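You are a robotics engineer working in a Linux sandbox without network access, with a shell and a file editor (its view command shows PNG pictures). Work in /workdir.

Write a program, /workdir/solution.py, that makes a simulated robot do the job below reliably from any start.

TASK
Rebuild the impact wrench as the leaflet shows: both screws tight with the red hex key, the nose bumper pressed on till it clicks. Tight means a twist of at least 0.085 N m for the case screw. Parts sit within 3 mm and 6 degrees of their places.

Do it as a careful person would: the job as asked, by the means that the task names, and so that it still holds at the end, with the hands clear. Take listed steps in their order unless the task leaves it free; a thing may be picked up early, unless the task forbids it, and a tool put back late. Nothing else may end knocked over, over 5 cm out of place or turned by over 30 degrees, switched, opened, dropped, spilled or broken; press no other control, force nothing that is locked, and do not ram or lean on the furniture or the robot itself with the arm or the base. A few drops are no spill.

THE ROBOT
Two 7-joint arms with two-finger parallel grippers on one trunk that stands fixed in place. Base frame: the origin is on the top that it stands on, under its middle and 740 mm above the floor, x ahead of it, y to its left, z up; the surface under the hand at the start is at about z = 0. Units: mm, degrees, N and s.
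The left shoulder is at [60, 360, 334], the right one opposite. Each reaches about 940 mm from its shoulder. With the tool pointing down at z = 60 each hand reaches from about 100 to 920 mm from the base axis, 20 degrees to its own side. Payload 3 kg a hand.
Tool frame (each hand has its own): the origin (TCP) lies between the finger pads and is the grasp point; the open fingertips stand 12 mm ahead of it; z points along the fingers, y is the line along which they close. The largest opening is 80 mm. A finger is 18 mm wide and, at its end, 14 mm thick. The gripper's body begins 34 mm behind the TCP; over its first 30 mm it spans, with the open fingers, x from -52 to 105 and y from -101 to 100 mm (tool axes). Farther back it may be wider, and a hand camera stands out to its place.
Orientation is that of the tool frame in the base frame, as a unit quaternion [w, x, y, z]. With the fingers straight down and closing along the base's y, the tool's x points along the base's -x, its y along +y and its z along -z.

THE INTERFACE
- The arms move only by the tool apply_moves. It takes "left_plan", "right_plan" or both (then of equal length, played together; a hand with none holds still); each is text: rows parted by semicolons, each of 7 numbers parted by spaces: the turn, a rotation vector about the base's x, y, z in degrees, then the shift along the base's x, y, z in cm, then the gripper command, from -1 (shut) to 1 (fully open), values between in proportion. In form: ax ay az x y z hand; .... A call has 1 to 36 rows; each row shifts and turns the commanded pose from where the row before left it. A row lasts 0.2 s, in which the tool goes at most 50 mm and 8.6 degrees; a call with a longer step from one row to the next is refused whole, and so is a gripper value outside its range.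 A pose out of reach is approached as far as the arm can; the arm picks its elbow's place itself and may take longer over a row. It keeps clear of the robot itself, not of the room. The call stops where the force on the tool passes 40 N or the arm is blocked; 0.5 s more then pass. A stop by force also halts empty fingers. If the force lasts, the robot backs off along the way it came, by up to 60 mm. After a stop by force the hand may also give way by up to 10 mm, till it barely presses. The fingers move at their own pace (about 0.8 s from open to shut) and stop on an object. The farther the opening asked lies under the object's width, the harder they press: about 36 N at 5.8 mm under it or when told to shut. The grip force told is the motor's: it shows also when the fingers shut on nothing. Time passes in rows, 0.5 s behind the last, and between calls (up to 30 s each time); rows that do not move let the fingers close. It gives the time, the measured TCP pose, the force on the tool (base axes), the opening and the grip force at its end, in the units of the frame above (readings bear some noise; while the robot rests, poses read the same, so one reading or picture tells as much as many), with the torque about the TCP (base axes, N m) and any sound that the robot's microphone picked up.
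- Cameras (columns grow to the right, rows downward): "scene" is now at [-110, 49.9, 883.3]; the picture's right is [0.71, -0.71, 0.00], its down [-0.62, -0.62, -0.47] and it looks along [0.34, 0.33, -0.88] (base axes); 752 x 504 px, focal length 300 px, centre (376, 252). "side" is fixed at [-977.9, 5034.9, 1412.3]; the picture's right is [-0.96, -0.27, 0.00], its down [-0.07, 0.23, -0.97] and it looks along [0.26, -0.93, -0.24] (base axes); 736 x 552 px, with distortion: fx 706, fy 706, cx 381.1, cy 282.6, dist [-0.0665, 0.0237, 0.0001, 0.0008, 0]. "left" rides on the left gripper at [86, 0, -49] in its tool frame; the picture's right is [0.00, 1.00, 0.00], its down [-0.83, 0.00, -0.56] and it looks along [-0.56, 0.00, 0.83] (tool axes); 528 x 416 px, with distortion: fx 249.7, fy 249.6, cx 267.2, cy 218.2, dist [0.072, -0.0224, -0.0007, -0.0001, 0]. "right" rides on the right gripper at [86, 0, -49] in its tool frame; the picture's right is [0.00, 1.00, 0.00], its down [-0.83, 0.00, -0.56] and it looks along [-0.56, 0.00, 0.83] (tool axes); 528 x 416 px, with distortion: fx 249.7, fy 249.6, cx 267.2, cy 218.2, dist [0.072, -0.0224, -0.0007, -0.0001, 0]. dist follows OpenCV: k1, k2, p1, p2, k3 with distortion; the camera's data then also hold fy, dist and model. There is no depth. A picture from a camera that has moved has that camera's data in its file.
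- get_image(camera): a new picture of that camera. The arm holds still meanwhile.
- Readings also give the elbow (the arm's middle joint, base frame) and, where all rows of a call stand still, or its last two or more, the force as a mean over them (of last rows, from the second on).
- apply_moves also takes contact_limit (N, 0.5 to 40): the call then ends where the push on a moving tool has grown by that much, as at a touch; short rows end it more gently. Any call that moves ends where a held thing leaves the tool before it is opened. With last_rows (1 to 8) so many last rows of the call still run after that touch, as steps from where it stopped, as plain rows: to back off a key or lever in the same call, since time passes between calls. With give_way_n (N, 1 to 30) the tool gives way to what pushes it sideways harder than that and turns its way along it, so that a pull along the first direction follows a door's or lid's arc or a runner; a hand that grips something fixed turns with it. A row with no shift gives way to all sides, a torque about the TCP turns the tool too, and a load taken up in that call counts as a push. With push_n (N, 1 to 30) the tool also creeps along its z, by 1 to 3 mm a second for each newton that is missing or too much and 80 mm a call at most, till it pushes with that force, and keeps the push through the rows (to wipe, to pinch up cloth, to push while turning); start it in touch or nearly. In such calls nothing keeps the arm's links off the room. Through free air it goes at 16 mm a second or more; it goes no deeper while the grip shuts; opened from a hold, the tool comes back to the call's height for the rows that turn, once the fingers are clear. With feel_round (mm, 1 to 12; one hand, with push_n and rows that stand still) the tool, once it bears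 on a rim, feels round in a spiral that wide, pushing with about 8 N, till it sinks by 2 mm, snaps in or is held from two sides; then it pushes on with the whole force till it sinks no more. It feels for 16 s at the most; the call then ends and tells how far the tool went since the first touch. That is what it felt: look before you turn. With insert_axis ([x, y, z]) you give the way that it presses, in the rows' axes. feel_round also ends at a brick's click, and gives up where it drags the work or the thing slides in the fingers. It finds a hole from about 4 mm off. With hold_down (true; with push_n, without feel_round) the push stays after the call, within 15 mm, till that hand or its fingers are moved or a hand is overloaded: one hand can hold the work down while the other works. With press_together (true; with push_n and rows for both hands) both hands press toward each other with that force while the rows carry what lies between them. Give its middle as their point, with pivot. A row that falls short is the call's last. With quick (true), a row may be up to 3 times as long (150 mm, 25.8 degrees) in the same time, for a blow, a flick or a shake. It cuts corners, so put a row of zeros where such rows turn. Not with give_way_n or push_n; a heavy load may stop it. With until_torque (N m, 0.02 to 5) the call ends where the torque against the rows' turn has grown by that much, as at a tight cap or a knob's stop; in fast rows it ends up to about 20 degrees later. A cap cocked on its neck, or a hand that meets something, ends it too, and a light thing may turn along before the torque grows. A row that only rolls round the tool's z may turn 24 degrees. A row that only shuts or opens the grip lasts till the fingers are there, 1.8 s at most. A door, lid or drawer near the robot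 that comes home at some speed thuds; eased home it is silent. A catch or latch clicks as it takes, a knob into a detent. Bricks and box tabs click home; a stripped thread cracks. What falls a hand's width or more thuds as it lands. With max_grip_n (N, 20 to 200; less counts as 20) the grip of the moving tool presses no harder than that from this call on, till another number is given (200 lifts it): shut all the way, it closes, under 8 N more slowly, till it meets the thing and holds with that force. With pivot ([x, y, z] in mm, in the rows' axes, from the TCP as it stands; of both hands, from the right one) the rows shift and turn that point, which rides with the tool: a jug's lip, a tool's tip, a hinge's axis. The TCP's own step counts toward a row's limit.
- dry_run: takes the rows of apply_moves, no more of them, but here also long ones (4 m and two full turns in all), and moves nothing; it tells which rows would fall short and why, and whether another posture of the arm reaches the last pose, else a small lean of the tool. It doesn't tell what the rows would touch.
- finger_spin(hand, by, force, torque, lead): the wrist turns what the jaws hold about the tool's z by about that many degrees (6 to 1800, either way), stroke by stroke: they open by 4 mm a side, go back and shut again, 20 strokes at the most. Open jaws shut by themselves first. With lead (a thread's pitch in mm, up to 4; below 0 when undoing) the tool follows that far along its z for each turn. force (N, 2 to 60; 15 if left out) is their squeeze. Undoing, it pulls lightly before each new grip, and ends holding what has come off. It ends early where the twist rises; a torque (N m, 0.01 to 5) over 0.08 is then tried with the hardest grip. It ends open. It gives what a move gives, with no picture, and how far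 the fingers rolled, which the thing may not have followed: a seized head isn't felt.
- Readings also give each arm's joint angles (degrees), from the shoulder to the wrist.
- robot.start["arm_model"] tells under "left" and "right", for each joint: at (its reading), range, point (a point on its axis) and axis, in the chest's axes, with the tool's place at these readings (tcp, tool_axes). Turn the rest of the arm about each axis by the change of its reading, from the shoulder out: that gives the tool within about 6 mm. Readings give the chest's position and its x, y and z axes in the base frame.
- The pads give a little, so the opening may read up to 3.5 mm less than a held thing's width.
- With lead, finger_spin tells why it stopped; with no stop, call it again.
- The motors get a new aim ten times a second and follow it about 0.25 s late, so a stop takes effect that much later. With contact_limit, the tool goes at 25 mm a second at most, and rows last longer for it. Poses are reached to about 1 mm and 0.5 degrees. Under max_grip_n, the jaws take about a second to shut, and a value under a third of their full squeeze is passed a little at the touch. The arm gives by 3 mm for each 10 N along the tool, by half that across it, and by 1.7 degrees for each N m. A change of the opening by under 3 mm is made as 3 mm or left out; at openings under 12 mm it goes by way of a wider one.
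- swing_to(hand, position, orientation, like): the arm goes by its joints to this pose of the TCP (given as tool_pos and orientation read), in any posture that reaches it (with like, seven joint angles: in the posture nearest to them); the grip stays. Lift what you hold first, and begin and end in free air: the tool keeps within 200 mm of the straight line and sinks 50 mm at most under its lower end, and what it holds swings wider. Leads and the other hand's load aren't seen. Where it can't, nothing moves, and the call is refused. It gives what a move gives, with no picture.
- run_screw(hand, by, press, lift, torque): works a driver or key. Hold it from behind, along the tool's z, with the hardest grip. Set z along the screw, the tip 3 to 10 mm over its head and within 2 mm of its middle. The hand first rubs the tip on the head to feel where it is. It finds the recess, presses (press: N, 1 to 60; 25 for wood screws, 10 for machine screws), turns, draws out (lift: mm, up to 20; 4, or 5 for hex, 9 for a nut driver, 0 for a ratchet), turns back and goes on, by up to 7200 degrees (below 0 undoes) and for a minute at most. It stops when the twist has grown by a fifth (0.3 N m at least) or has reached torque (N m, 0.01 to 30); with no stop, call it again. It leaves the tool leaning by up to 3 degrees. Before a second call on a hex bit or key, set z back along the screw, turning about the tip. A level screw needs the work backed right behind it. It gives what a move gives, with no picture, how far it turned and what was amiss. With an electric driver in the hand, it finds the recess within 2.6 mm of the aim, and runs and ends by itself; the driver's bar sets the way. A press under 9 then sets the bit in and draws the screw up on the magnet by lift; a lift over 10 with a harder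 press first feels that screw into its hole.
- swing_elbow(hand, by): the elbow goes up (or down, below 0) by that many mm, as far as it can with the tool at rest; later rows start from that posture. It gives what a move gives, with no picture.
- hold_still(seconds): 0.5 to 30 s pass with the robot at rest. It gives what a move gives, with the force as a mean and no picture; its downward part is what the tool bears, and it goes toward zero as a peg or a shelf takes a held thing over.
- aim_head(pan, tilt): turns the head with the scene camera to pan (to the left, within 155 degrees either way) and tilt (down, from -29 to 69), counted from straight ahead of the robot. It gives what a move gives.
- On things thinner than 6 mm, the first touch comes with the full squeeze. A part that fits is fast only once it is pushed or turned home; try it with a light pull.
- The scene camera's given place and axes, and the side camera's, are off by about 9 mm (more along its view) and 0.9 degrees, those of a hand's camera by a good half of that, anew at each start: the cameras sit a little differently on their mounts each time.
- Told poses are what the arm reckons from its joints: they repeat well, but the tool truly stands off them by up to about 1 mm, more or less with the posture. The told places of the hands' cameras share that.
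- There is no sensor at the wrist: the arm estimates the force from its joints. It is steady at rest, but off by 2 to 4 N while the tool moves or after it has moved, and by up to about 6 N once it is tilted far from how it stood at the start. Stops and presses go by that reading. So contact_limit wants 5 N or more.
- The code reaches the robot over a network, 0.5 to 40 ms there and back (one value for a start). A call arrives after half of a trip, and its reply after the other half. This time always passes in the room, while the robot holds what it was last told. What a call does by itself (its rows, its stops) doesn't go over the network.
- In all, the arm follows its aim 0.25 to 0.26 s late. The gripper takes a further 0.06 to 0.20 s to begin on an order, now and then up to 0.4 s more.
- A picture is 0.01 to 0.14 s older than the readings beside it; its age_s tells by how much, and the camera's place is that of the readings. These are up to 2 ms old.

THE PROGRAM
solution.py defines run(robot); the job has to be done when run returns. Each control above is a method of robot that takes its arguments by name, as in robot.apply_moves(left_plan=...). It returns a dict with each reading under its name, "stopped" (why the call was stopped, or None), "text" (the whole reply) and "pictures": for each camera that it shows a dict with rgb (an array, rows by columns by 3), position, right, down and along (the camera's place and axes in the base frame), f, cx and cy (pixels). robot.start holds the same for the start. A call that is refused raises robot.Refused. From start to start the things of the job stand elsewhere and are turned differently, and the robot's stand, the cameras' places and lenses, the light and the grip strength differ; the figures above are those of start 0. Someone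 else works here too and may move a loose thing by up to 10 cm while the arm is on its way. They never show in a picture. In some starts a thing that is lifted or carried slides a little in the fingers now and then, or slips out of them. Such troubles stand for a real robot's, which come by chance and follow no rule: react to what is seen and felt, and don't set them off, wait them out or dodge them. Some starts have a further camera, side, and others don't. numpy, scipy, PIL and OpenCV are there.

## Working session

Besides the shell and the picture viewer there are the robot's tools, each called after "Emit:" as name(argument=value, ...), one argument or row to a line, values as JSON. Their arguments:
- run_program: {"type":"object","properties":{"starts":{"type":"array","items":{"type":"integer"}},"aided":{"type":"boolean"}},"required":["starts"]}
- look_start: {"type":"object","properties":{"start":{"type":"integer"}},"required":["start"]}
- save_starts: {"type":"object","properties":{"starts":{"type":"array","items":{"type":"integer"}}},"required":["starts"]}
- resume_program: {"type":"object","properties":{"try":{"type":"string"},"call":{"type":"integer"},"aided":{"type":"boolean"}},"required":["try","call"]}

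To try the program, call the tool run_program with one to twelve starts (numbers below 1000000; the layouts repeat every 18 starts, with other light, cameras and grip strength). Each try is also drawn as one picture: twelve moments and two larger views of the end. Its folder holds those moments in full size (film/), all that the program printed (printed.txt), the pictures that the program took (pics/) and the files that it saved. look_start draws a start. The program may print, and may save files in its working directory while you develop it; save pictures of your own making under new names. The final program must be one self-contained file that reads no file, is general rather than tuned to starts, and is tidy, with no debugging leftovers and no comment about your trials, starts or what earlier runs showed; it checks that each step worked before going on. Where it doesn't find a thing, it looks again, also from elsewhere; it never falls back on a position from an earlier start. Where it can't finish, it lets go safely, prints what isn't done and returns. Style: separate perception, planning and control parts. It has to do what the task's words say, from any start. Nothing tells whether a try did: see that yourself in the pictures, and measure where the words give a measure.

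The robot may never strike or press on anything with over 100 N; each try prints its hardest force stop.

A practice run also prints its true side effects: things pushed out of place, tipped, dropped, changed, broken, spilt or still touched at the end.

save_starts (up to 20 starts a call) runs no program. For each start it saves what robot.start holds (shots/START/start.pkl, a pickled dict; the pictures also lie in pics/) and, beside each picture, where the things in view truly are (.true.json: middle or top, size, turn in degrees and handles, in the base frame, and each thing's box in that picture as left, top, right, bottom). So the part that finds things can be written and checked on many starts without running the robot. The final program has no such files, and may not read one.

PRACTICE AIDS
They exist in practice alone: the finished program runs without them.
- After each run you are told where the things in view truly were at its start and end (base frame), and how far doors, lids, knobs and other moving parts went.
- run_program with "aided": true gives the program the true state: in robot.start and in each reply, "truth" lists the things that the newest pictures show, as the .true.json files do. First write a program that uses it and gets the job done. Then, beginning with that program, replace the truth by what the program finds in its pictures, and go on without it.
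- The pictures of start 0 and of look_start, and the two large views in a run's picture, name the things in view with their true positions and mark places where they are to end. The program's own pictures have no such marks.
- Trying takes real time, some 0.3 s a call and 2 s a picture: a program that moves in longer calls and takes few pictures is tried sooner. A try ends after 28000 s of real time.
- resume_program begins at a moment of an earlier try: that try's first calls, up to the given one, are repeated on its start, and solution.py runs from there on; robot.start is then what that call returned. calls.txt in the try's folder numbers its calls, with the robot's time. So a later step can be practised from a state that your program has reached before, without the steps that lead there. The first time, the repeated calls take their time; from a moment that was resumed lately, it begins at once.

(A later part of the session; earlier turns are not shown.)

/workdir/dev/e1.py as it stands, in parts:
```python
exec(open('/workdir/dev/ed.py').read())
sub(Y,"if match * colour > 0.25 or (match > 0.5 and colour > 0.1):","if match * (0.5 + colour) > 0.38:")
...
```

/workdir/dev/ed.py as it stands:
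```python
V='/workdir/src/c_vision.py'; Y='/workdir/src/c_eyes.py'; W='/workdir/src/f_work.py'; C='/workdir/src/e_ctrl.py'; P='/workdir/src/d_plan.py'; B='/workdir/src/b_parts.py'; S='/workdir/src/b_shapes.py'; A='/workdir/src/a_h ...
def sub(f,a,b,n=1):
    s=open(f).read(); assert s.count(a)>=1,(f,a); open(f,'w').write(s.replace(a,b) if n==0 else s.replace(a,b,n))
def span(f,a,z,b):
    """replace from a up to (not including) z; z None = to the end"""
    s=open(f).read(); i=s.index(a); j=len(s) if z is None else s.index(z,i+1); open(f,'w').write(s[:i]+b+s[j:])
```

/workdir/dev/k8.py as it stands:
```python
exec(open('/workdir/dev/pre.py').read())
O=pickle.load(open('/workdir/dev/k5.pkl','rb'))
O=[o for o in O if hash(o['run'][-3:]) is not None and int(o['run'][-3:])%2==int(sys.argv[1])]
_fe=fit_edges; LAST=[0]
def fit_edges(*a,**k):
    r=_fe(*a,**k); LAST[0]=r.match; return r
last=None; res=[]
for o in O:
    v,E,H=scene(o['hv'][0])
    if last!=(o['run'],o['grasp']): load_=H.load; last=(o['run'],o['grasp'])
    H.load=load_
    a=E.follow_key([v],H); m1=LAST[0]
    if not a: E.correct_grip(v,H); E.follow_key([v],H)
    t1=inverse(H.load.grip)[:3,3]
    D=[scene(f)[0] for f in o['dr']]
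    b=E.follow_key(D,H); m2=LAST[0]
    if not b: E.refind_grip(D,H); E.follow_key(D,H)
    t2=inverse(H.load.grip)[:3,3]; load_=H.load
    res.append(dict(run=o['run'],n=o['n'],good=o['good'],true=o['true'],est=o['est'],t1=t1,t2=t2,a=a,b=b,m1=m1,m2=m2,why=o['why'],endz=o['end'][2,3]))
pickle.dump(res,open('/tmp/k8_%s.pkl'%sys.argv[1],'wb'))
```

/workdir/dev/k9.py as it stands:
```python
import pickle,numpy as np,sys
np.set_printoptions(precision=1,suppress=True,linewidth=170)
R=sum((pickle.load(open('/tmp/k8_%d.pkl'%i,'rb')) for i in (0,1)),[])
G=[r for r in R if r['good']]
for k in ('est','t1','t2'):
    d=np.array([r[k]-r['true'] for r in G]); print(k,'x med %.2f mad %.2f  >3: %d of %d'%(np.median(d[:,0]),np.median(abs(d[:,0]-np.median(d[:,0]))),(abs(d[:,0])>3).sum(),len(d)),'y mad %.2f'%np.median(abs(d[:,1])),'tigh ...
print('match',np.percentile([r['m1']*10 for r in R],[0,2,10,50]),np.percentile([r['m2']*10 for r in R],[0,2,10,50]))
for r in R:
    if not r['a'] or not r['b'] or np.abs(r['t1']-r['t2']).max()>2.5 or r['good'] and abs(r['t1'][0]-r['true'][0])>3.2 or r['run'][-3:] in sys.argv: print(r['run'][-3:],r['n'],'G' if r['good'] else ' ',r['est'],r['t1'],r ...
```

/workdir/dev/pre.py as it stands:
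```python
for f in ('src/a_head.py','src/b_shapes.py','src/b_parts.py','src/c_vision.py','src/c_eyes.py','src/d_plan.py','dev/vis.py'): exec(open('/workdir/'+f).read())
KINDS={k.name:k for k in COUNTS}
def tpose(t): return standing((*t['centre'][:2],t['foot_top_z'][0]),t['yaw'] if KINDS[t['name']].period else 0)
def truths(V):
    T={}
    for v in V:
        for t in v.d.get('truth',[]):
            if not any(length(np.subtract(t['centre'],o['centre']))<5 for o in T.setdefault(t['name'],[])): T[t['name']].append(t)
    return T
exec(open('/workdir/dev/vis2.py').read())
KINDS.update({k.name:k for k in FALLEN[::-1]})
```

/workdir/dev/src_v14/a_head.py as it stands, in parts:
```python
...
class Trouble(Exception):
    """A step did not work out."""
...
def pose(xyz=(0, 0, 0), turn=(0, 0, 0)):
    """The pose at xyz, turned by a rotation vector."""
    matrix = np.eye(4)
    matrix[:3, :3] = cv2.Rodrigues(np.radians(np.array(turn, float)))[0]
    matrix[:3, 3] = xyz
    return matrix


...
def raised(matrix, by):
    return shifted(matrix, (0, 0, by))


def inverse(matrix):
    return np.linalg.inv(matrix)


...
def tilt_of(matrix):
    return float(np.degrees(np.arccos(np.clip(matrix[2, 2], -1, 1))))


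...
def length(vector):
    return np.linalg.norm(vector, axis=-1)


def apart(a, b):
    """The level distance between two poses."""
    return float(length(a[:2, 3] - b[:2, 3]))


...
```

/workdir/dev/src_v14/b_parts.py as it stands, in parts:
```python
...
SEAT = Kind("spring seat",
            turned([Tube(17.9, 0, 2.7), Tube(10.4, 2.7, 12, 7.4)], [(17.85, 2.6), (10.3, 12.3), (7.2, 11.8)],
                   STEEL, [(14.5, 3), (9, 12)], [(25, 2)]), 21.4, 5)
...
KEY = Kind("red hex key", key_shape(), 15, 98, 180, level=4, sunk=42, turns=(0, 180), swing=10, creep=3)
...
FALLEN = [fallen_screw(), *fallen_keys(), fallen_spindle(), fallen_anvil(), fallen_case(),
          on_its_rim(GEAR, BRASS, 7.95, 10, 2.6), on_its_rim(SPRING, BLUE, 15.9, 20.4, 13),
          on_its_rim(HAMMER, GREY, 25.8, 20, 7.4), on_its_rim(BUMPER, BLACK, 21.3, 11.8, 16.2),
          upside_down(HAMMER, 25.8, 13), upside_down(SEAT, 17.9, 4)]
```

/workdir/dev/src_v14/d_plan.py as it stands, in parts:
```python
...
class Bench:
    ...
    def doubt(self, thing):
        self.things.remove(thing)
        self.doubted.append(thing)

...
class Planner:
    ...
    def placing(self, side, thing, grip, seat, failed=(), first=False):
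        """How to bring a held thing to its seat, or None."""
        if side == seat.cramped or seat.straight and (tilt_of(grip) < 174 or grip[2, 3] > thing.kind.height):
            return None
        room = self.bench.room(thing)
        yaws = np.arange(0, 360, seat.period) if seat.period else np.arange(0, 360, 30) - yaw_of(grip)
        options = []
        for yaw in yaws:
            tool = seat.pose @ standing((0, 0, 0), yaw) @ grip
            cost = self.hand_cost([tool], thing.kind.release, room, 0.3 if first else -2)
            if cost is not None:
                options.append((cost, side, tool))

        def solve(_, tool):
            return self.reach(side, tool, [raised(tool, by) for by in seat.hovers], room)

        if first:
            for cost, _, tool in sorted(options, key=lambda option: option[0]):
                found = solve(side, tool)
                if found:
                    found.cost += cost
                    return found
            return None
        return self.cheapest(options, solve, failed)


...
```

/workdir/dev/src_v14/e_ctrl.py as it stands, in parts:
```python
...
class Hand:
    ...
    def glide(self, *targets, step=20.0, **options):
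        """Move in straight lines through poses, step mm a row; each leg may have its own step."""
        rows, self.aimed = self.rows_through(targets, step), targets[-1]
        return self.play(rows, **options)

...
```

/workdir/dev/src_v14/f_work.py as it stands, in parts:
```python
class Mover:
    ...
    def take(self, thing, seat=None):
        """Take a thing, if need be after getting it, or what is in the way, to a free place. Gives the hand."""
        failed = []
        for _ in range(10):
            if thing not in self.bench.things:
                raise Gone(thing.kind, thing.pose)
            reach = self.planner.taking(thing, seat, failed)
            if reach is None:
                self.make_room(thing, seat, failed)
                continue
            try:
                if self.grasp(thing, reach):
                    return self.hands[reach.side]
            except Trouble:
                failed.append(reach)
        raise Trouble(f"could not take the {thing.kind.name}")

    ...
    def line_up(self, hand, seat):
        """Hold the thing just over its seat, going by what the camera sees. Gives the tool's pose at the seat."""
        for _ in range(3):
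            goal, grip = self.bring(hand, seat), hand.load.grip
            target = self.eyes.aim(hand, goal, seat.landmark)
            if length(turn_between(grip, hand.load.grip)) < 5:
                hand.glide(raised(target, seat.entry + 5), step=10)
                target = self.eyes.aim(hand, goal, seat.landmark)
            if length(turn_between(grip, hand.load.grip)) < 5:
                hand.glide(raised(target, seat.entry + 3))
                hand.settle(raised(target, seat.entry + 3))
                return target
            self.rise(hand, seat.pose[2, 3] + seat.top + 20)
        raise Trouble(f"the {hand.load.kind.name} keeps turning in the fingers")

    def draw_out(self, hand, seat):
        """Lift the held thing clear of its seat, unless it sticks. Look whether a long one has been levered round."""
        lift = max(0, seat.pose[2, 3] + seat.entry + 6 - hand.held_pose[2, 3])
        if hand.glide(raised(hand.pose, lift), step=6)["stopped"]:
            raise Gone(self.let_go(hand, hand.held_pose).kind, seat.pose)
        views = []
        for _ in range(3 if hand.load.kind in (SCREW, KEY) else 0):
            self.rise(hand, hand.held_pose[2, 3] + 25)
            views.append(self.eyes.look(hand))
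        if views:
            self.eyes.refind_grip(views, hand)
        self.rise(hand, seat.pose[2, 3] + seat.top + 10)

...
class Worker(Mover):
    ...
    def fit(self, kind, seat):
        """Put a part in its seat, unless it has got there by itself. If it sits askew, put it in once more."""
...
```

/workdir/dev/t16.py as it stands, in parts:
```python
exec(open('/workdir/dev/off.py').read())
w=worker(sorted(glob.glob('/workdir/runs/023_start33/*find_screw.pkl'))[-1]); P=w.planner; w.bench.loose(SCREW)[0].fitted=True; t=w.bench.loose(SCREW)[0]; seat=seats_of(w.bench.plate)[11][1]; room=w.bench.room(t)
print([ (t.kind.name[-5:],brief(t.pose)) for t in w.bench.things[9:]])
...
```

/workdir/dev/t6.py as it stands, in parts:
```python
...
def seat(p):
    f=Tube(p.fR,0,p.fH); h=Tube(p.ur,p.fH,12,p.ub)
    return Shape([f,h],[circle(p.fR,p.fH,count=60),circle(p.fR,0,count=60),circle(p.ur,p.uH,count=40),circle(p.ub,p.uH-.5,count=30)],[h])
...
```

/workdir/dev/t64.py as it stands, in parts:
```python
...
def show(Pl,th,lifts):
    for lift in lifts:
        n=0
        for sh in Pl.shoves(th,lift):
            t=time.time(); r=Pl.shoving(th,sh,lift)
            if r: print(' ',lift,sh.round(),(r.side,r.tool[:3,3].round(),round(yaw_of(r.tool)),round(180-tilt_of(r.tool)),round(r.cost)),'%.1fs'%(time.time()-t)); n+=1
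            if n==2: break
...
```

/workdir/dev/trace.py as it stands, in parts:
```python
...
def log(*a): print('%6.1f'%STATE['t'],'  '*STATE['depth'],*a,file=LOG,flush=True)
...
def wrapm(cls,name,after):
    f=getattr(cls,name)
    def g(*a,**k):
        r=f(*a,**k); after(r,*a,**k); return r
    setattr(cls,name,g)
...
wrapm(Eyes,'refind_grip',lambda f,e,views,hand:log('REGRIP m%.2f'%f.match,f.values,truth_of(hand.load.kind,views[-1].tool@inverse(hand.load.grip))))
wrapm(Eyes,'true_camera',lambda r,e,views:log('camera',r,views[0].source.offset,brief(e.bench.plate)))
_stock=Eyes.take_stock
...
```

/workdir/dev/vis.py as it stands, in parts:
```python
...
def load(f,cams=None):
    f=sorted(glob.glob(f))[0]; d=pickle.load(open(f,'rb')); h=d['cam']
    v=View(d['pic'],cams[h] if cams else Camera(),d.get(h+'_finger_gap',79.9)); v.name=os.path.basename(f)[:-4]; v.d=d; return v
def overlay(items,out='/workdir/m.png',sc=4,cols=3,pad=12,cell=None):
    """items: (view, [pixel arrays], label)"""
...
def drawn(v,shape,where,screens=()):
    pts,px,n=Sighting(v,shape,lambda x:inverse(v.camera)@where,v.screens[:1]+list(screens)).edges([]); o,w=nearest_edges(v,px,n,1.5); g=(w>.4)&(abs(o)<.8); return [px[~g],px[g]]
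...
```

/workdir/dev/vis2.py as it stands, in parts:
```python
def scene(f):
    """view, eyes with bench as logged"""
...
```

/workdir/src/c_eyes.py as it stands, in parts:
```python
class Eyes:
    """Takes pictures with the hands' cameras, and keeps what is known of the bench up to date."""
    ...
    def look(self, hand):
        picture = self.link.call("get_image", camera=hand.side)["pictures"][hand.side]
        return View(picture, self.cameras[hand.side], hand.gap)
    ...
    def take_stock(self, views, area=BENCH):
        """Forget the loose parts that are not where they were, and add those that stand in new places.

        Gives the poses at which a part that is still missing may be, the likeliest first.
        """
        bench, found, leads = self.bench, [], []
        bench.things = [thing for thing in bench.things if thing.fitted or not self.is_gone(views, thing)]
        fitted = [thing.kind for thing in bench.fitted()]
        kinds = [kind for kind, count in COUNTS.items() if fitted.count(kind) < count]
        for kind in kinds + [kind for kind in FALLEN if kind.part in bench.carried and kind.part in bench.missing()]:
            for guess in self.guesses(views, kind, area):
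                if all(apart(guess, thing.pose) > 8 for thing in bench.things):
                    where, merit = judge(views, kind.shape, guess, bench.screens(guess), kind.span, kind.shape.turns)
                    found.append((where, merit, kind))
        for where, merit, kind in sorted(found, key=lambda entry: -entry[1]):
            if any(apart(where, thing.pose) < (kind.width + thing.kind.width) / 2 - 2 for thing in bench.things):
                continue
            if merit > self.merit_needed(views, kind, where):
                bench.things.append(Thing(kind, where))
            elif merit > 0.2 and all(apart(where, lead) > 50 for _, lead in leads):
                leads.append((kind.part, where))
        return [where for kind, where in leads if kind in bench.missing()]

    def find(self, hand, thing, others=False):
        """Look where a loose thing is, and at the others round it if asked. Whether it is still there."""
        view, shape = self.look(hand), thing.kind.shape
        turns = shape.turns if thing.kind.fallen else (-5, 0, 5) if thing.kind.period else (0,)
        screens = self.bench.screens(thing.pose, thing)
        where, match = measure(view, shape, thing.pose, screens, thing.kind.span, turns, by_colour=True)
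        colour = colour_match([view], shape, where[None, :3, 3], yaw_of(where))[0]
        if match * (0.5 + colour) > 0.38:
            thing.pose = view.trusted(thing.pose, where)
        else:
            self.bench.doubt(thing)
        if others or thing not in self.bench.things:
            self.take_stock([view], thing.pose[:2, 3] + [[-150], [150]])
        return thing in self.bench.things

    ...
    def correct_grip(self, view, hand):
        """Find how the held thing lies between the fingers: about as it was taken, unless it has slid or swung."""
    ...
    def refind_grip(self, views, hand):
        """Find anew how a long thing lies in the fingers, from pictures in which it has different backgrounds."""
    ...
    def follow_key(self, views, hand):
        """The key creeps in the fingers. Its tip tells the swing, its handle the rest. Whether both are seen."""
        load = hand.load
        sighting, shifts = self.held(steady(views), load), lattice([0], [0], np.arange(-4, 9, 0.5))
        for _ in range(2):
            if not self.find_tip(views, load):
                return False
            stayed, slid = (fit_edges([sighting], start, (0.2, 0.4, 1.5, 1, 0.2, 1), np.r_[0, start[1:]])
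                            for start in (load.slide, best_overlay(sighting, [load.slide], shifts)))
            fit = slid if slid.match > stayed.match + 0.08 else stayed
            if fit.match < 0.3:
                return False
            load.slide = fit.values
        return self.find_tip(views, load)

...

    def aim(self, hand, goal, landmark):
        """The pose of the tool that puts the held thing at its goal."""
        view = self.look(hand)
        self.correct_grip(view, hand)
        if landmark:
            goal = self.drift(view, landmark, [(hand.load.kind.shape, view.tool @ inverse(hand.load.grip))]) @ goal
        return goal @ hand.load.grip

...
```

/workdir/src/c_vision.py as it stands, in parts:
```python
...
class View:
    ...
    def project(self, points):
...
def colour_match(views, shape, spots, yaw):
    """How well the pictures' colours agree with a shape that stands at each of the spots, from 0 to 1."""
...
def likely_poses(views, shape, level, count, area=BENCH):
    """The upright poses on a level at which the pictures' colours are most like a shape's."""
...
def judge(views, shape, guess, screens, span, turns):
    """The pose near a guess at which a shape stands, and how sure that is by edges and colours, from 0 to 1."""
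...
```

```bash
cd /workdir; python3 - <<'E'
exec(open('/workdir/dev/ed.py').read())
sub(Y,'''            if fit.match < 0.3:
                return False
            load.slide''','''            if fit.match < 0.42:
                return False
            load.slide''')
sub(Y,'''    def aim(self, hand, goal, landmark):
        """The pose of the tool that puts the held thing at its goal."""
        view = self.look(hand)
        self.correct_grip(view, hand)
''','''    def check_grip(self, views, hand):
        """Bring the grip up to date from one picture, or from several if the thing may have been levered round."""
        if hand.load.kind is KEY and self.follow_key(views, hand):
            return
        if len(views) > 1:
            self.refind_grip(views, hand)
        else:
            self.correct_grip(views[0], hand)
        if hand.load.kind is KEY:
            self.follow_key(views, hand)

    def aim(self, hand, goal, landmark, close=False):
        """The pose of the tool that puts the held thing at its goal. Close to that, the key's tip does not show."""
        view = self.look(hand)
        if not (close and hand.load.kind is KEY):
            self.check_grip([view], hand)
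''')
sub(W,'''                hand.glide(raised(target, seat.entry + 5), step=10)
                target = self.eyes.aim(hand, goal, seat.landmark)''','''                hand.glide(raised(target, seat.entry + 5), step=10)
                target = self.eyes.aim(hand, goal, seat.landmark, close=True)''')
sub(W,'self.eyes.refind_grip(views, hand)','self.eyes.check_grip(views, hand)')
sub(P,'tilt_of(grip) < 174 or','tilt_of(grip) < 175 or')
sub(T,"wrapm(Eyes,'true_camera'","wrapm(Eyes,'follow_key',lambda r,e,views,hand:log('KEYTIP',r,inverse(hand.load.grip)[:3,3],hand.load.slide))\nwrapm(Eyes,'true_camera'")
E
time (python3 dev/k8.py 0 & python3 dev/k8.py 1; wait); python3 dev/k9.py | head -60
```

```text
est x med -1.69 mad 0.90  >3: 37 of 225 y mad 0.53 tight z [130.  131.3 131.9 132.5 133.1]
t1 x med -1.10 mad 0.85  >3: 19 of 225 y mad 0.51 tight z [129.1 130.8 131.8 133.3 133.5]
t2 x med -0.40 mad 0.60  >3: 6 of 225 y mad 0.43 tight z [128.8 130.9 132.  133.3 133.8]
match [0.  4.3 5.2 6.3] [3.3 4.2 4.8 6. ]
134 404 G [ -1.9  -0.5 110.8] [ -1.5  -0.9 111.5] [ -1.9  -0.9 111.1] [-5. -3.] 1 1 0.53 0.61 
134 424 G [ -2.7  -1.1 111.1] [ -1.8  -0.8 111.1] [  0.5  -0.9 116.9] [ 0.4 -0.6] 1 0 0.61 0.39 
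136 455 G [ -0.5  -0.4 109.3] [ -0.1  -0.3 109.4] [  1.4  -0.3 109.1] [ 5.6 -0.7] 1 1 0.53 0.55 
136 515   [ -0.3  -0.3 108.3] [ -0.1  -0.3 108.3] [ -2.7  -0.7 108.1] [4.4 8. ] 1 1 0.52 0.53 bit has slid off the
136 535   [ -3.4  -0.2 108.4] [ -2.7  -0.3 108.3] [ -0.1  -0.3 107.8] [8.1 4.2] 1 1 0.59 0.46 bit has found no rec
136 615 G [  1.6   0.2 106.6] [  2.1  -0.3 106.4] [  5.3  -0.6 105.3] [ 5.7 -0.3] 1 1 0.55 0.49 
136 735   [ 13.1   0.1 102.4] [ 12.4   0.3 102.6] [ 12.3  -0.2 104.4] [9.6 4.3] 1 0 0.63 0.39 bit has found no rec
136 755   [ 12.2  -0.5 102.8] [ 13.2  -0.6 103.4] [ 13.7  -0.2 103.1] [14.   0.2] 1 0 0.54 0.39 twist has grown
138 436 G [ -2.6  -0.4 110.8] [ -2.   -0.2 110.6] [ -0.4  -0.4 110.5] [ 1.9 -1.4] 1 1 0.62 0.65 
140 385 G [ -2.6   0.5 110.6] [ -1.2   0.4 110.5] [  1.4  -0.2 109.2] [2.  0.8] 1 1 0.63 0.63 
142 423 G [ -0.2   0.3 110.7] [  0.1   0.4 111.2] [  3.8  -0.1 111. ] [ 4.3 -0.4] 1 1 0.68 0.73 
142 524 G [  9.7  -0.1 108.6] [  9.9  -0.2 109.7] [ 12.2  -0.2 109.4] [14. -0.] 1 1 0.64 0.69 
142 564 G [ 14.   -0.5 107.1] [ 14.   -0.8 109.2] [ 17.2  -0.3 108.3] [18.4  0.1] 1 1 0.48 0.64 
144 711 G [  2.3  -0.3 116.6] [ -2.4  -0.1 110.7] [  0.1  -1.  116.9] [4.8 8.6] 1 0 0.65 0.50 
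144 1078 G [  7.   -0.1 108.1] [  7.4   0.  108.1] [  8.    0.1 107.6] [10.7  5.7] 1 1 0.62 0.47 
144 1200 G [  7.   -0.1 107.6] [  7.9  -0.2 107.3] [  8.3  -0.2 106.9] [12.1  5. ] 1 1 0.66 0.47 
144 1220 G [  7.7  -0.2 107.3] [  8.1  -0.2 107.2] [  8.3   0.  106.8] [12.8  6. ] 1 1 0.57 0.46 
144 1240 G [  8.   -0.1 107.2] [  8.3  -0.1 107.1] [  9.2   0.1 106.5] [11.9  5.3] 1 1 0.54 0.55 
144 1468 G [ -1.6   1.2 110.1] [ -0.8   1.6 109.8] [ -0.6   0.1 109.7] [1.3 5.4] 1 0 0.62 0.62 
146 513   [-10.6  -0.4 109.2] [  0.8   0.  108.8] [ -1.5   1.5 109.4] [-0.7 -0.8] 1 0 0.58 0.58 force on the tool pa
154 511 G [ -4.1  -0.9 113. ] [  4.3  -0.8 110.1] [  7.   -0.  109.8] [4.6 6.9] 1 1 0.56 0.53 
154 852   [-12.1  -0.2 112.5] [  2.3  -0.2 109.4] [ -0.1   0.7 109.2] [-15.1   3.9] 0 1 0.37 0.45 bit has found no rec
154 952   [-11.5  -0.4 112.6] [  6.4   1.  107.1] [  4.4   0.6 107.1] [-12.2   4.2] 0 1 0.41 0.43 bit has found no rec
154 1385 G [ -2.3   0.1 109.1] [ -1.7   0.2 109.1] [  0.9  -0.3 108.6] [1.2 0.3] 1 1 0.63 0.64 
154 1426 G [  1.    0.1 108.2] [  1.3   0.3 108.1] [ -1.5   1.2 107.7] [-1.7  2. ] 1 1 0.63 0.65 twist has grown
156 613 G [ -3.7  -0.1 107.6] [  3.7  -0.1 109.1] [  3.7  -0.4 109.4] [10.   2.9] 1 1 0.66 0.60 twist has grown
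156 933   [  1.2   1.  110.5] [  1.1   2.  110.9] [  1.3  -0.1 110.7] [-4.1 -3.6] 0 1 0.59 0.65 bit has found no rec
156 953   [  1.6  -0.2 110.7] [  1.4  -0.5 110.4] [  4.3  -0.5 111.1] [-8.8  2.8] 1 1 0.61 0.53 bit has slid off the
131 429 G [ -2.6  -2.6 110.8] [ -2.1  -2.9 110.6] [ -1.4  -2.4 110.7] [-2.  -2.4] 0 1 0.00 0.66 
141 419   [ -0.4  -1.1 108.1] [ -3.4  -1.8 109. ] [ -1.8  -0.8 108.7] [-10.9  -1.2] 0 0 0.46 0.64 bit has found no rec
141 579   [  3.   -0.1 107. ] [  3.9  -0.  106.8] [-36.5  -0.7 106.5] [-24.3 -21.8] 1 0 0.62 0.62 force on the tool pa
141 628   [  0.9  -1.2 109.5] [  1.8  -1.7 109.5] [-12.4  -7.7 118.8] [-16.6 -21. ] 1 0 0.65 0.65 force on the tool pa
141 719   [ -7.7  -0.3 109.5] [ -6.3  -0.3 108.6] [ 13.9   1.4 108.7] [8.8 6.1] 1 0 0.67 0.67 force on the tool pa
143 718 G [ -1.9   1.7 110.9] [ -1.    2.4 111. ] [ -0.    2.  110.9] [0.3 2.1] 0 1 0.66 0.67 
145 418 G [  0.5  -0.8 111.1] [  3.8  -0.8 110.1] [  6.3  -0.1 109.5] [ 6.6 -0.5] 1 1 0.56 0.62 
145 519 G [  8.9   0.1 107.5] [  8.    0.2 107.7] [ 11.4   0.4 107.1] [12.5  0.8] 1 1 0.53 0.60 
145 539 G [ 10.8   0.3 107.3] [ 11.5   0.4 106.8] [ 14.3   0.5 106.4] [14.   0.4] 1 1 0.51 0.65 
145 586 G [  1.4  -0.8 110.1] [  2.6  -1.3 110. ] [  2.3  -0.2 110.1] [ 2.1 -0.3] 0 1 0.65 0.69 twist has grown
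147 648   [ 10.   -0.  105.3] [ 10.8  -0.  105.1] [  7.5  -0.  105.4] [6.3 7.4] 1 1 0.67 0.62 twist has grown
155 624 G [ -9.3   0.  105.5] [ -5.8   0.2 103.8] [ -7.    0.2 103. ] [-9.5  6.3] 1 1 0.48 0.53 
155 835   [  2.9  -0.4 107.8] [  3.3  -0.3 107.9] [  5.9  -0.  107.2] [2.1 1.9] 1 1 0.75 0.65 bit has found no rec
real	0m57.060s
user	1m31.026s
sys	0m1.352s
```

```bash
cd /workdir; grep -n "seat" runs/067_start149/log.txt | sed -n 1,60p | cut -c1-200
```

```text
48:  73.7    STOCK + seat<164.1 -22.0 -0.0 y0.0 t0.0> 
60:  73.7  > fit planet gear seat<13.5 0.0 0.0 y-0.0 t0.0>
61:  73.7    > take_upright gear<229.3 17.1 -0.0 y0.0 t0.0> seat<298.5 -100.1 70.0 y0.3 t0.0>
62:  73.7      > take gear<229.3 17.1 -0.0 y0.0 t0.0> seat<298.5 -100.1 70.0 y0.3 t0.0>
80:  92.7    > insert left seat<298.5 -100.1 70.0 y0.3 t0.0>
81:  92.7      > bring left seat<298.5 -100.1 70.0 y0.3 t0.0>
105: 103.9    > seated left planet gear <298.2 -100.4 70.0 y30.5 t0.0>
107: 103.9    < seated <297.9 -101.7 70.0 y30.5 t0.0>
108: 103.9  > fit planet gear seat<-6.7 11.7 0.0 y-0.0 t0.0>
109: 103.9    > take_upright gear<322.2 63.6 0.0 y-0.0 t0.0> seat<278.2 -88.5 70.0 y0.3 t0.0>
110: 103.9      > take gear<322.2 63.6 0.0 y-0.0 t0.0> seat<278.2 -88.5 70.0 y0.3 t0.0>
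128: 114.8    > insert left seat<278.2 -88.5 70.0 y0.3 t0.0>
129: 114.8      > bring left seat<278.2 -88.5 70.0 y0.3 t0.0>
141: 121.9  > fit planet gear seat<-6.7 11.7 0.0 y-0.0 t0.0>
142: 121.9    > take_upright gear<310.1 -27.8 -0.0 y124.7 t0.0> seat<278.2 -88.5 70.0 y0.3 t0.0>
143: 121.9      > take gear<310.1 -27.8 -0.0 y124.7 t0.0> seat<278.2 -88.5 70.0 y0.3 t0.0>
144: 121.9        > make_room gear<310.1 -27.8 -0.0 y124.7 t0.0> seat<278.2 -88.5 70.0 y0.3 t0.0> []
147: 121.9              > take_upright key<226.9 -408.4 4.0 y-0.4 t0.0> seat<294.2 -29.2 4.5 y-8.3 t43.0>
148: 121.9                > take key<226.9 -408.4 4.0 y-0.4 t0.0> seat<294.2 -29.2 4.5 y-8.3 t43.0>
169: 169.5              > bring right seat<294.2 -29.2 4.5 y-8.3 t43.0>
181: 185.5              > put right seat<223.5 -408.9 4.0 y-0.1 t0.0>
182: 185.5                > insert right seat<223.5 -408.9 4.0 y-0.1 t0.0>
183: 185.5                  > bring right seat<223.5 -408.9 4.0 y-0.1 t0.0>
221: 209.2  > fit planet gear seat<-6.7 11.7 0.0 y-0.0 t0.0>
222: 209.2    > take_upright gear<338.2 -5.9 -0.0 y129.2 t0.0> seat<278.2 -88.5 70.0 y0.3 t0.0>
223: 209.2      > take gear<338.2 -5.9 -0.0 y129.2 t0.0> seat<278.2 -88.5 70.0 y0.3 t0.0>
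224: 209.2        > make_room gear<338.2 -5.9 -0.0 y129.2 t0.0> seat<278.2 -88.5 70.0 y0.3 t0.0> []
243: 223.6            > put left seat<380.0 270.0 0.0 y-0.0 t0.0>
244: 223.6              > insert left seat<380.0 270.0 0.0 y-0.0 t0.0>
245: 223.6                > bring left seat<380.0 270.0 0.0 y-0.0 t0.0>
309: 277.8  > fit planet gear seat<-6.7 11.7 0.0 y-0.0 t0.0>
310: 277.8    > take_upright gear<346.7 -263.0 -0.0 y0.0 t0.0> seat<278.2 -88.5 70.0 y0.3 t0.0>
311: 277.8      > take gear<346.7 -263.0 -0.0 y0.0 t0.0> seat<278.2 -88.5 70.0 y0.3 t0.0>
339: 320.7    > insert left seat<278.2 -88.5 70.0 y0.3 t0.0>
340: 320.7      > bring left seat<278.2 -88.5 70.0 y0.3 t0.0>
364: 332.6    > seated left planet gear <277.7 -88.1 70.0 y-40.2 t0.0>
366: 332.6    < seated <279.1 -89.7 70.0 y-40.2 t0.0>
367: 332.6  > fit planet gear seat<-6.8 -11.7 0.0 y-0.0 t0.0>
368: 332.6    > take_upright gear<409.2 -449.8 -0.0 y0.0 t0.0> seat<278.3 -111.9 70.0 y0.3 t0.0>
369: 332.6      > take gear<409.2 -449.8 -0.0 y0.0 t0.0> seat<278.3 -111.9 70.0 y0.3 t0.0>
390: 356.3    > insert right seat<278.3 -111.9 70.0 y0.3 t0.0>
391: 356.3      > bring right seat<278.3 -111.9 70.0 y0.3 t0.0>
415: 370.4    > seated right planet gear <278.0 -111.7 70.0 y135.4 t0.0>
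417: 370.4    < seated <277.2 -111.4 70.0 y135.4 t0.0>
418: 370.4  > fit ring gear spindle seat<0.0 0.0 0.0 y-0.0 t0.0>
419: 370.4    > take_upright spindle<380.1 270.1 0.0 y44.8 t0.0> seat<285.0 -100.2 70.0 y0.3 t0.0>
420: 370.4      > take spindle<380.1 270.1 0.0 y44.8 t0.0> seat<285.0 -100.2 70.0 y0.3 t0.0>
439: 384.9    > insert right seat<285.0 -100.2 70.0 y0.3 t0.0>
440: 384.9      > bring right seat<285.0 -100.2 70.0 y0.3 t0.0>
464: 398.1    > seated right ring gear spindle <284.9 -100.4 70.0 y90.2 t0.0>
466: 398.1    < seated <284.7 -100.3 70.0 y90.2 t0.0>
467: 398.1  > fit spring seat seat<0.0 0.0 16.7 y-0.0 t0.0>
468: 398.1    > take_upright seat<164.1 -22.0 -0.0 y0.0 t0.0> seat<285.0 -100.2 86.7 y0.3 t0.0>
469: 398.1      > take seat<164.1 -22.0 -0.0 y0.0 t0.0> seat<285.0 -100.2 86.7 y0.3 t0.0>
470: 398.1        > grasp seat<164.1 -22.0 -0.0 y0.0 t0.0> Reach(right <164.1 -22.0 17.0 y-165.0 t0.0> hover115 c39 q[  77.   -8.   -5.  165.   -2.   23. -121.])
474: 405.6          > find right seat<164.1 -22.0 -0.0 y0.0 t0.0>
475: 405.6            measure spring seat m0.85 [-0.1 -0.9 -0.  -0.  -0.   0. ] 
478: 408.7          > find right seat<164.0 -22.9 -0.0 y0.0 t0.0>
479: 408.7            measure spring seat m0.86 [ 0.3  0.4 -0.  -0.   0.   0. ] 
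486: 415.5          !! grasp Gone('the spring seat does not stay where it is meant to be')
```

```bash
cd /workdir; sed -n 480,560p runs/067_start149/log.txt | cut -c1-220; cat > dev/k10.py <<'E'
exec(open('/workdir/dev/pre.py').read())
items=[]
for f in ('0279_search','0282_find_seat','0284_find_seat'):
    v,E,H=scene('/workdir/runs/067_start149/'+f+'.pkl')
    th=[t for t in E.bench.things if 'seat' in t.kind.name]
    print([(t.kind.name,t.pose[:3,3]) for t in th])
    if th: P=th[0].pose
v,E,H=scene('/workdir/runs/067_start149/0282_find_seat.pkl'); P=[t for t in E.bench.things if 'seat' in t.kind.name][0].pose
for f in ('0279_search','0282_find_seat','0284_find_seat'):
    v,E,H=scene('/workdir/runs/067_start149/'+f+'.pkl')
    for k in (SEAT,KINDS['fallen spring seat']):
        w,m=judge([v],k.shape,P,[],k.span,k.shape.turns); print(f,k.name,w[:3,3],m,colour_match([v],k.shape,w[None,:3,3],0))
        items.append((v,drawn(v,k.shape,w),f))
    print([p[:3,3] for p in likely_poses([v],SEAT.shape,0,4)])
overlay(items,cell=300,cols=4,pad=25)
E
python3 dev/k10.py
```

```text
 408.7          < find True
 411.1          #265 apply r <163.9 -22.5 17.5 y-164.9 t0.4> F [ 0.3  1.  -1.2] gap 37.0 {'contact_limit': 8}  
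 412.4          #266 apply r <163.8 -22.4 17.5 y-164.9 t0.4> F [ 0.4  1.3 -1.2] gap 21.5   
 413.1          #267 apply r <163.7 -22.5 22.5 y-164.9 t0.4> F [ 1.7  1.4 -2.5] gap 21.5   
 414.2          #269 apply r <163.6 -22.7 87.9 y-164.9 t0.3> F [ 0.4 -1.2 -1.4] gap 0.0   stopped in row 4 (right hand): the held thing left the tool
 415.5          #270 apply r <163.7 -22.5 87.9 y-165.1 t0.4> F [ 0.8 -0.4 -0.6] gap 29.1   
 415.5          !! grasp Gone('the spring seat does not stay where it is meant to be')
 415.5        !! take Gone('the spring seat does not stay where it is meant to be')
 415.5      !! take_upright Gone('the spring seat does not stay where it is meant to be')
 415.5    !! fit Gone('the spring seat does not stay where it is meant to be')
 416.7  #272 apply r <163.3 -23.2 142.0 y-165.1 t0.4> F [ 1.1  1.8 -1.2] gap 29.1   
 416.7  > search <163.7 -22.5 87.9 y-165.1 t0.4>
 418.9    #273 swing r <545.4 -377.7 310.6 y88.1 t11.5> F [ 0.3 -0.9 -2.1] gap 29.1  dq2 
 420.2    #274 swing r <445.3 -710.1 376.4 y35.4 t16.5> F [-1.2  0.  -2.2] gap 29.1  dq1 
 421.6    #275 swing r <125.5 -900.8 411.3 y-17.5 t21.0> F [ 1.3  0.2 -3.4] gap 29.1  dq1 
 423.7    #276 swing l <553.5 390.3 395.7 y-20.6 t13.6> F [2.4 0.2 0.6] gap 24.1  dq4 
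 426.3    #277 swing l <186.8 -59.6 250.6 y-60.0 t34.3> F [0.5 0.  0.3] gap 24.1  dq6 
 428.6    #278 apply l <185.5 -59.5 251.2 y-59.9 t34.3> F [ 0.7  0.4 -0.6] gap 79.6   
 428.6    STOCK + seat<167.4 -17.6 -0.0 y0.0 t0.0> 
 428.6  > fit spring seat seat<0.0 0.0 16.7 y-0.0 t0.0>
 428.6    > take_upright seat<167.4 -17.6 -0.0 y0.0 t0.0> seat<285.0 -100.2 86.7 y0.3 t0.0>
 428.6      > take seat<167.4 -17.6 -0.0 y0.0 t0.0> seat<285.0 -100.2 86.7 y0.3 t0.0>
 428.6        > grasp seat<167.4 -17.6 -0.0 y0.0 t0.0> Reach(left <167.4 -17.6 16.0 y-165.0 t0.0> hover116 c35 q[ 73.  -2.   2. 158.   0.  25. -91.])
 443.5          #280 swing l <167.9 -17.6 132.1 y-164.9 t0.4> F [1.3 0.3 1. ] gap 79.6  dq5 
 444.8          #281 apply l <166.7 -17.4 131.9 y-164.9 t0.4> F [1.4 0.1 0.8] gap 51.7   
 444.8          > find left seat<167.4 -17.6 -0.0 y0.0 t0.0>
 444.8            measure fixture m0.41 [ 2.7  0.9 -0.   0.  -0.   0. ] <170.1 -16.8 -0.0 y0.0 t0.0>
 444.8          < find True
 447.5          #283 apply l <171.3 -16.5 55.3 y-164.9 t0.5> F [ 1.1 -0.1  1.3] gap 51.7   
 447.5          > find left seat<170.1 -16.8 -0.0 y0.0 t0.0>
 447.5            measure fixture m0.41 [ 4.7 -1.  -0.  -0.  -0.   0. ] <174.8 -17.8 -0.0 y0.0 t0.0>
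 447.5          < find True
 449.7          #286 apply l <174.8 -17.2 15.5 y-164.9 t0.5> F [ 2.4 -0.3  1. ] gap 51.7 {'contact_limit': 8}  
 451.0          #287 apply l <175.0 -17.1 15.3 y-164.9 t0.5> F [ 2.2 -0.5  1.2] gap 21.9   
 452.4          #288 apply l <175.0 -17.1 15.3 y-164.9 t0.5> F [ 2.1 -0.5  1.2] gap 51.9   
 453.5          #289 apply l <174.8 -18.0 56.0 y-164.9 t0.5> F [ 1.8  0.7 -0.1] gap 51.9   
 454.8          #291 apply l <174.8 -17.7 132.5 y-164.9 t0.4> F [ 2.8  0.  -0.6] gap 51.9   
 454.8          !! grasp Trouble('the fingers did not get round the fallen spring seat')
 454.8        > grasp seat<174.8 -17.8 -0.0 y0.0 t0.0> Reach(left <174.8 -17.8 16.0 y-45.0 t0.0> hover116 c43 q[ 43.  -2.  30. 157.   3.  25.  26.])
 471.0          #292 swing l <174.8 -17.8 132.2 y-45.2 t0.3> F [1.7 0.9 1.4] gap 51.9  dq4 
 471.9          #293 apply l <174.7 -17.7 132.2 y-45.3 t0.3> F [1.7 0.7 1.3] gap 51.9   
 471.9          > find left seat<174.8 -17.8 -0.0 y0.0 t0.0>
 471.9            measure fixture m0.43 [-8.5  1.4 -0.   0.   0.   0. ] <166.3 -16.4 -0.0 y0.0 t0.0>
 471.9          < find True
 474.1          #295 apply l <166.3 -16.1 55.7 y-44.8 t0.3> F [2.6 1.  1.2] gap 51.9   
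 474.1          > find left seat<166.3 -16.4 -0.0 y0.0 t0.0>
 474.1            measure fixture m0.35 [-2.2  2.1 -0.   0.   0.   0. ] <164.1 -14.3 -0.0 y0.0 t0.0>
 474.1          < find True
 476.3          #298 apply l <164.5 -15.0 15.2 y-44.8 t0.3> F [2.  0.5 1.3] gap 51.9 {'contact_limit': 8}  
 477.0          #299 apply l <164.4 -15.1 15.4 y-44.8 t0.3> F [1.9 0.5 1.3] gap 51.9   
 478.5          #300 apply l <164.0 -14.2 16.4 y-44.8 t0.1> F [2.  0.3 2.5] gap 21.7   
 479.9          #301 apply l <164.0 -14.2 16.3 y-44.8 t0.1> F [2.1 1.1 0.9] gap 51.7   
 480.8          #302 apply l <164.2 -14.0 56.0 y-44.8 t0.1> F [ 2.2  0.5 -0.6] gap 51.7   
 482.1          #304 apply l <163.2 -14.2 131.7 y-44.9 t0.3> F [1.7 0.1 1.2] gap 51.7   
 482.1          !! grasp Trouble('the fingers did not get round the fallen spring seat')
 482.1        > grasp seat<164.1 -14.3 -0.0 y0.0 t0.0> Reach(left <164.1 -14.3 16.0 y-180.0 t0.0> hover116 c35 q[  70.   -3.    5.  158.    1.   25. -106.])
 500.5          #305 swing l <164.0 -14.0 132.3 y-180.0 t0.2> F [1.6 0.2 0.7] gap 51.7  dq10 
 501.4          #306 apply l <164.0 -14.0 132.2 y-179.9 t0.3> F [1.8 0.3 0.8] gap 51.7   
 501.4          > find left seat<164.1 -14.3 -0.0 y0.0 t0.0>
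 501.4            measure fixture m0.43 [ 6.7 -2.6 -0.   0.  -0.   0. ] <170.8 -16.9 -0.0 y0.0 t0.0>
 501.4          < find True
 503.9          #308 apply l <171.5 -16.7 55.8 y-180.0 t0.3> F [1.9 0.8 1. ] gap 51.7   
 503.9          > find left seat<170.8 -16.9 -0.0 y0.0 t0.0>
 503.9            measure fixture m0.49 [ 3.8 -2.6 -0.  -0.  -0.   0. ] <174.6 -19.5 -0.0 y0.0 t0.0>
 503.9          < find True
 506.3          #311 apply l <174.4 -19.6 15.7 y-180.0 t0.3> F [2.4 0.6 1.8] gap 51.7 {'contact_limit': 8}  
 507.6          #312 apply l <174.4 -19.6 15.8 y-180.0 t0.2> F [2.6 0.6 1.8] gap 21.7   
 508.9          #313 apply l <174.4 -19.6 15.7 y-180.0 t0.2> F [2.5 0.7 1.7] gap 51.7   
 510.0          #314 apply l <174.0 -19.7 56.5 y-180.0 t0.2> F [ 2.   0.3 -0.4] gap 51.7   
 511.4          #316 apply l <174.1 -19.6 132.0 y-179.9 t0.1> F [ 1.   1.2 -0.5] gap 51.7   
 511.4          !! grasp Trouble('the fingers did not get round the fallen spring seat')
 511.4        > grasp seat<174.6 -19.5 -0.0 y0.0 t0.0> Reach(left <174.6 -19.5 16.0 y-60.0 t0.0> hover116 c44 q[ 40.  -2.  34. 157.   3.  25.  11.])
 526.0          #317 swing l <174.5 -19.6 132.1 y-60.1 t0.2> F [ 1.  -0.1  0.4] gap 51.7  dq11 
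 527.0          #318 apply l <174.4 -19.6 132.1 y-60.3 t0.1> F [ 1.1 -0.1  0.4] gap 51.7   
 527.0          > find left seat<174.6 -19.5 -0.0 y0.0 t0.0>
 527.0            measure fixture m0.46 [-7.5  3.  -0.   0.   0.   0. ] <167.1 -16.4 -0.0 y0.0 t0.0>
 527.0          < find True
 529.4          #320 apply l <166.9 -16.1 55.3 y-59.7 t0.3> F [2.7 0.6 1.1] gap 51.7   
 529.4          > find left seat<167.1 -16.4 -0.0 y0.0 t0.0>
 529.4            measure fixture m0.45 [-1.5  3.1 -0.   0.   0.   0. ] <165.6 -13.3 -0.0 y0.0 t0.0>
 529.4          < find True
[]
[('fallen spring seat', array([167.4 , -17.64,  -0.  ]))]
[('fallen spring seat', array([170.1 , -16.76,  -0.  ]))]
0279_search spring seat [167.44 -17.42  -0.  ] 0.7768511682316147 [1.]
0279_search fallen spring seat [167.39 -17.68  -0.  ] 0.7835833863767535 [0.99]
[array([168., -17.,   0.]), array([ 309., -167.,    0.]), array([186., 127.,   0.]), array([183., 160.,   0.])]
0282_find_seat spring seat [167.29 -18.14  -0.  ] 0.8435629915338438 [1.]
0282_find_seat fallen spring seat [170.1  -16.76  -0.  ] 0.40921304968524774 [0.99]
[array([168., -17.,   0.]), array([180., 130.,   0.]), array([171., 145.,   0.]), array([150., 154.,   0.])]
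0284_find_seat spring seat [167.63 -17.97  -0.  ] 0.8255870450064221 [0.94]
0284_find_seat fallen spring seat [173.49 -14.49  -0.  ] 0.4593966845337259 [0.95]
[array([168., -17.,   0.]), array([  6., -50.,   0.])]
```

View /workdir/m.png

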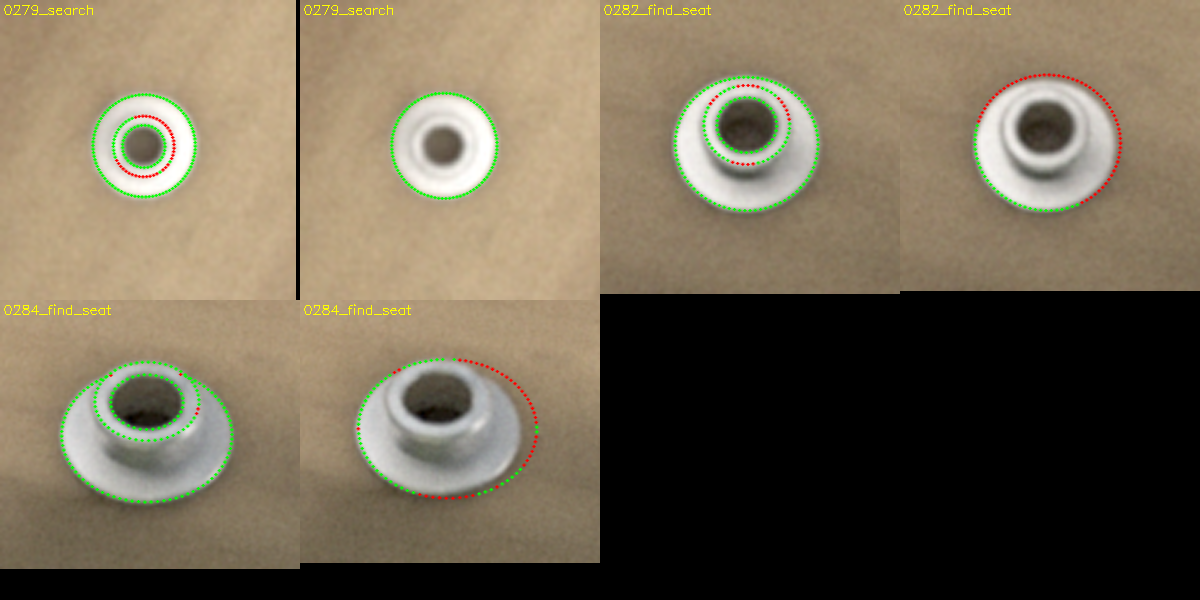

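```bash
cd /workdir; python3 - <<'E'
exec(open('/workdir/dev/ed.py').read())
sub(Y,'''sorted(found, key=lambda entry: -entry[1]):''','''sorted(found, key=lambda entry: 0.06 * entry[2].fallen - entry[1]):''')
sub(Y,'''    def find(self, hand, thing, others=False):''','''    def is_mistaken(self, view, thing, merit):
        """Whether a part that may have fallen, and is not seen well, fits the picture better another way up."""
        part, area = thing.kind.part, thing.pose[:2, 3] + [[-20], [20]]
        if merit > 0.6 or thing.kind.sunk or part not in self.bench.carried:
            return False
        screens = self.bench.screens(thing.pose, thing)
        return any(judge([view], kind.shape, guess, screens, kind.span, kind.shape.turns)[1] > max(0.5, merit + 0.15)
                   for kind in (part, *FALLEN) if kind.part is part and kind is not thing.kind and not kind.sunk
                   for guess in likely_poses([view], kind.shape, thing.pose[2, 3], 1, area))

    def find(self, hand, thing, others=False):''')
sub(Y,'''        if match * (0.5 + colour) > 0.38:''','''        if match * (0.5 + colour) > 0.38 and not self.is_mistaken(view, thing, match * colour):''')
sub(W,'''        raise Trouble(f"could not take the {thing.kind.name}")''','''        self.bench.doubt(thing)
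        raise Trouble(f"could not take the {thing.kind.name}")''')
E
grep -n "def doubt" -A8 src/d_plan.py; cat > dev/k11.py <<'E'
exec(open('/workdir/dev/pre.py').read())
fs=sorted(f for r in ('054','055','060','061','062','063','064','065','066','067') for f in glob.glob('/workdir/runs/%s_*/*_find_*.pkl'%r))
fs=[f for f in fs if not f.endswith(('key.pkl','screw.pkl','washer.pkl'))][int(sys.argv[1])::2]
_m=Eyes.is_mistaken; n=0
for f in fs:
    name=f[:-4].split('_')[-1]
    if '149' in f and int(f.split('/')[-1][:4])>330: continue
    try: v,E,H=scene(f)
    except Exception as e: print('skip',f,e); continue
    c=[t for t in E.bench.things if not t.fitted and t.kind.name.endswith(name)]
    if not c: continue
    t=min(c,key=lambda t:length(v.project(t.pose[:3,3])-v.centre)+apart(t.pose,v.tool))
    E.bench.carried={t.kind.part}; E.take_stock=lambda *a:None
    def m(view,thing,merit):
        t0=time.process_time(); r=_m(E,view,thing,merit)
        if merit<=0.6: print(f[14:],thing.kind.name,'%.2f'%merit,r,'%.1fs'%(time.process_time()-t0))
        return r
    E.is_mistaken=m; E.find(H,t); n+=1
print(n)
E
(python3 dev/k11.py 0 > /tmp/a0 & python3 dev/k11.py 1 > /tmp/a1; wait); cat /tmp/a0 /tmp/a1 | sort | cut -c1-120 | awk '/True/||NF==1||/fallen/' | head -70; cat /tmp/a0 /tmp/a1 | wc -l
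```

```text
237:    def doubt(self, thing):
238-        self.things.remove(thing)
239-        self.doubted.append(thing)
240-
241-    def disturb(self, thing):
242-        """Forget where a thing is, as it is about to be pushed."""
243-        self.things = [other for other in self.things if other is not thing]
244-        self.doubted.append(thing)
245-        self.carried.add(thing.kind.part)
066_start135/0050_find_anvil.pkl fallen square drive anvil 0.38 False 0.0s
066_start135/0052_find_anvil.pkl fallen square drive anvil 0.21 False 0.0s
067_start149/0151_find_gear.pkl fallen planet gear 0.51 False 0.0s
067_start149/0153_find_gear.pkl fallen planet gear 0.34 False 0.0s
067_start149/0282_find_seat.pkl fallen spring seat 0.41 True 0.0s
067_start149/0284_find_seat.pkl fallen spring seat 0.38 True 0.0s
067_start149/0294_find_seat.pkl fallen spring seat 0.43 True 0.0s
067_start149/0296_find_seat.pkl fallen spring seat 0.34 True 0.0s
067_start149/0307_find_seat.pkl fallen spring seat 0.43 True 0.0s
067_start149/0309_find_seat.pkl fallen spring seat 0.46 True 0.0s
067_start149/0319_find_seat.pkl fallen spring seat 0.46 True 0.0s
067_start149/0321_find_seat.pkl fallen spring seat 0.45 True 0.0s
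284
284
261
```

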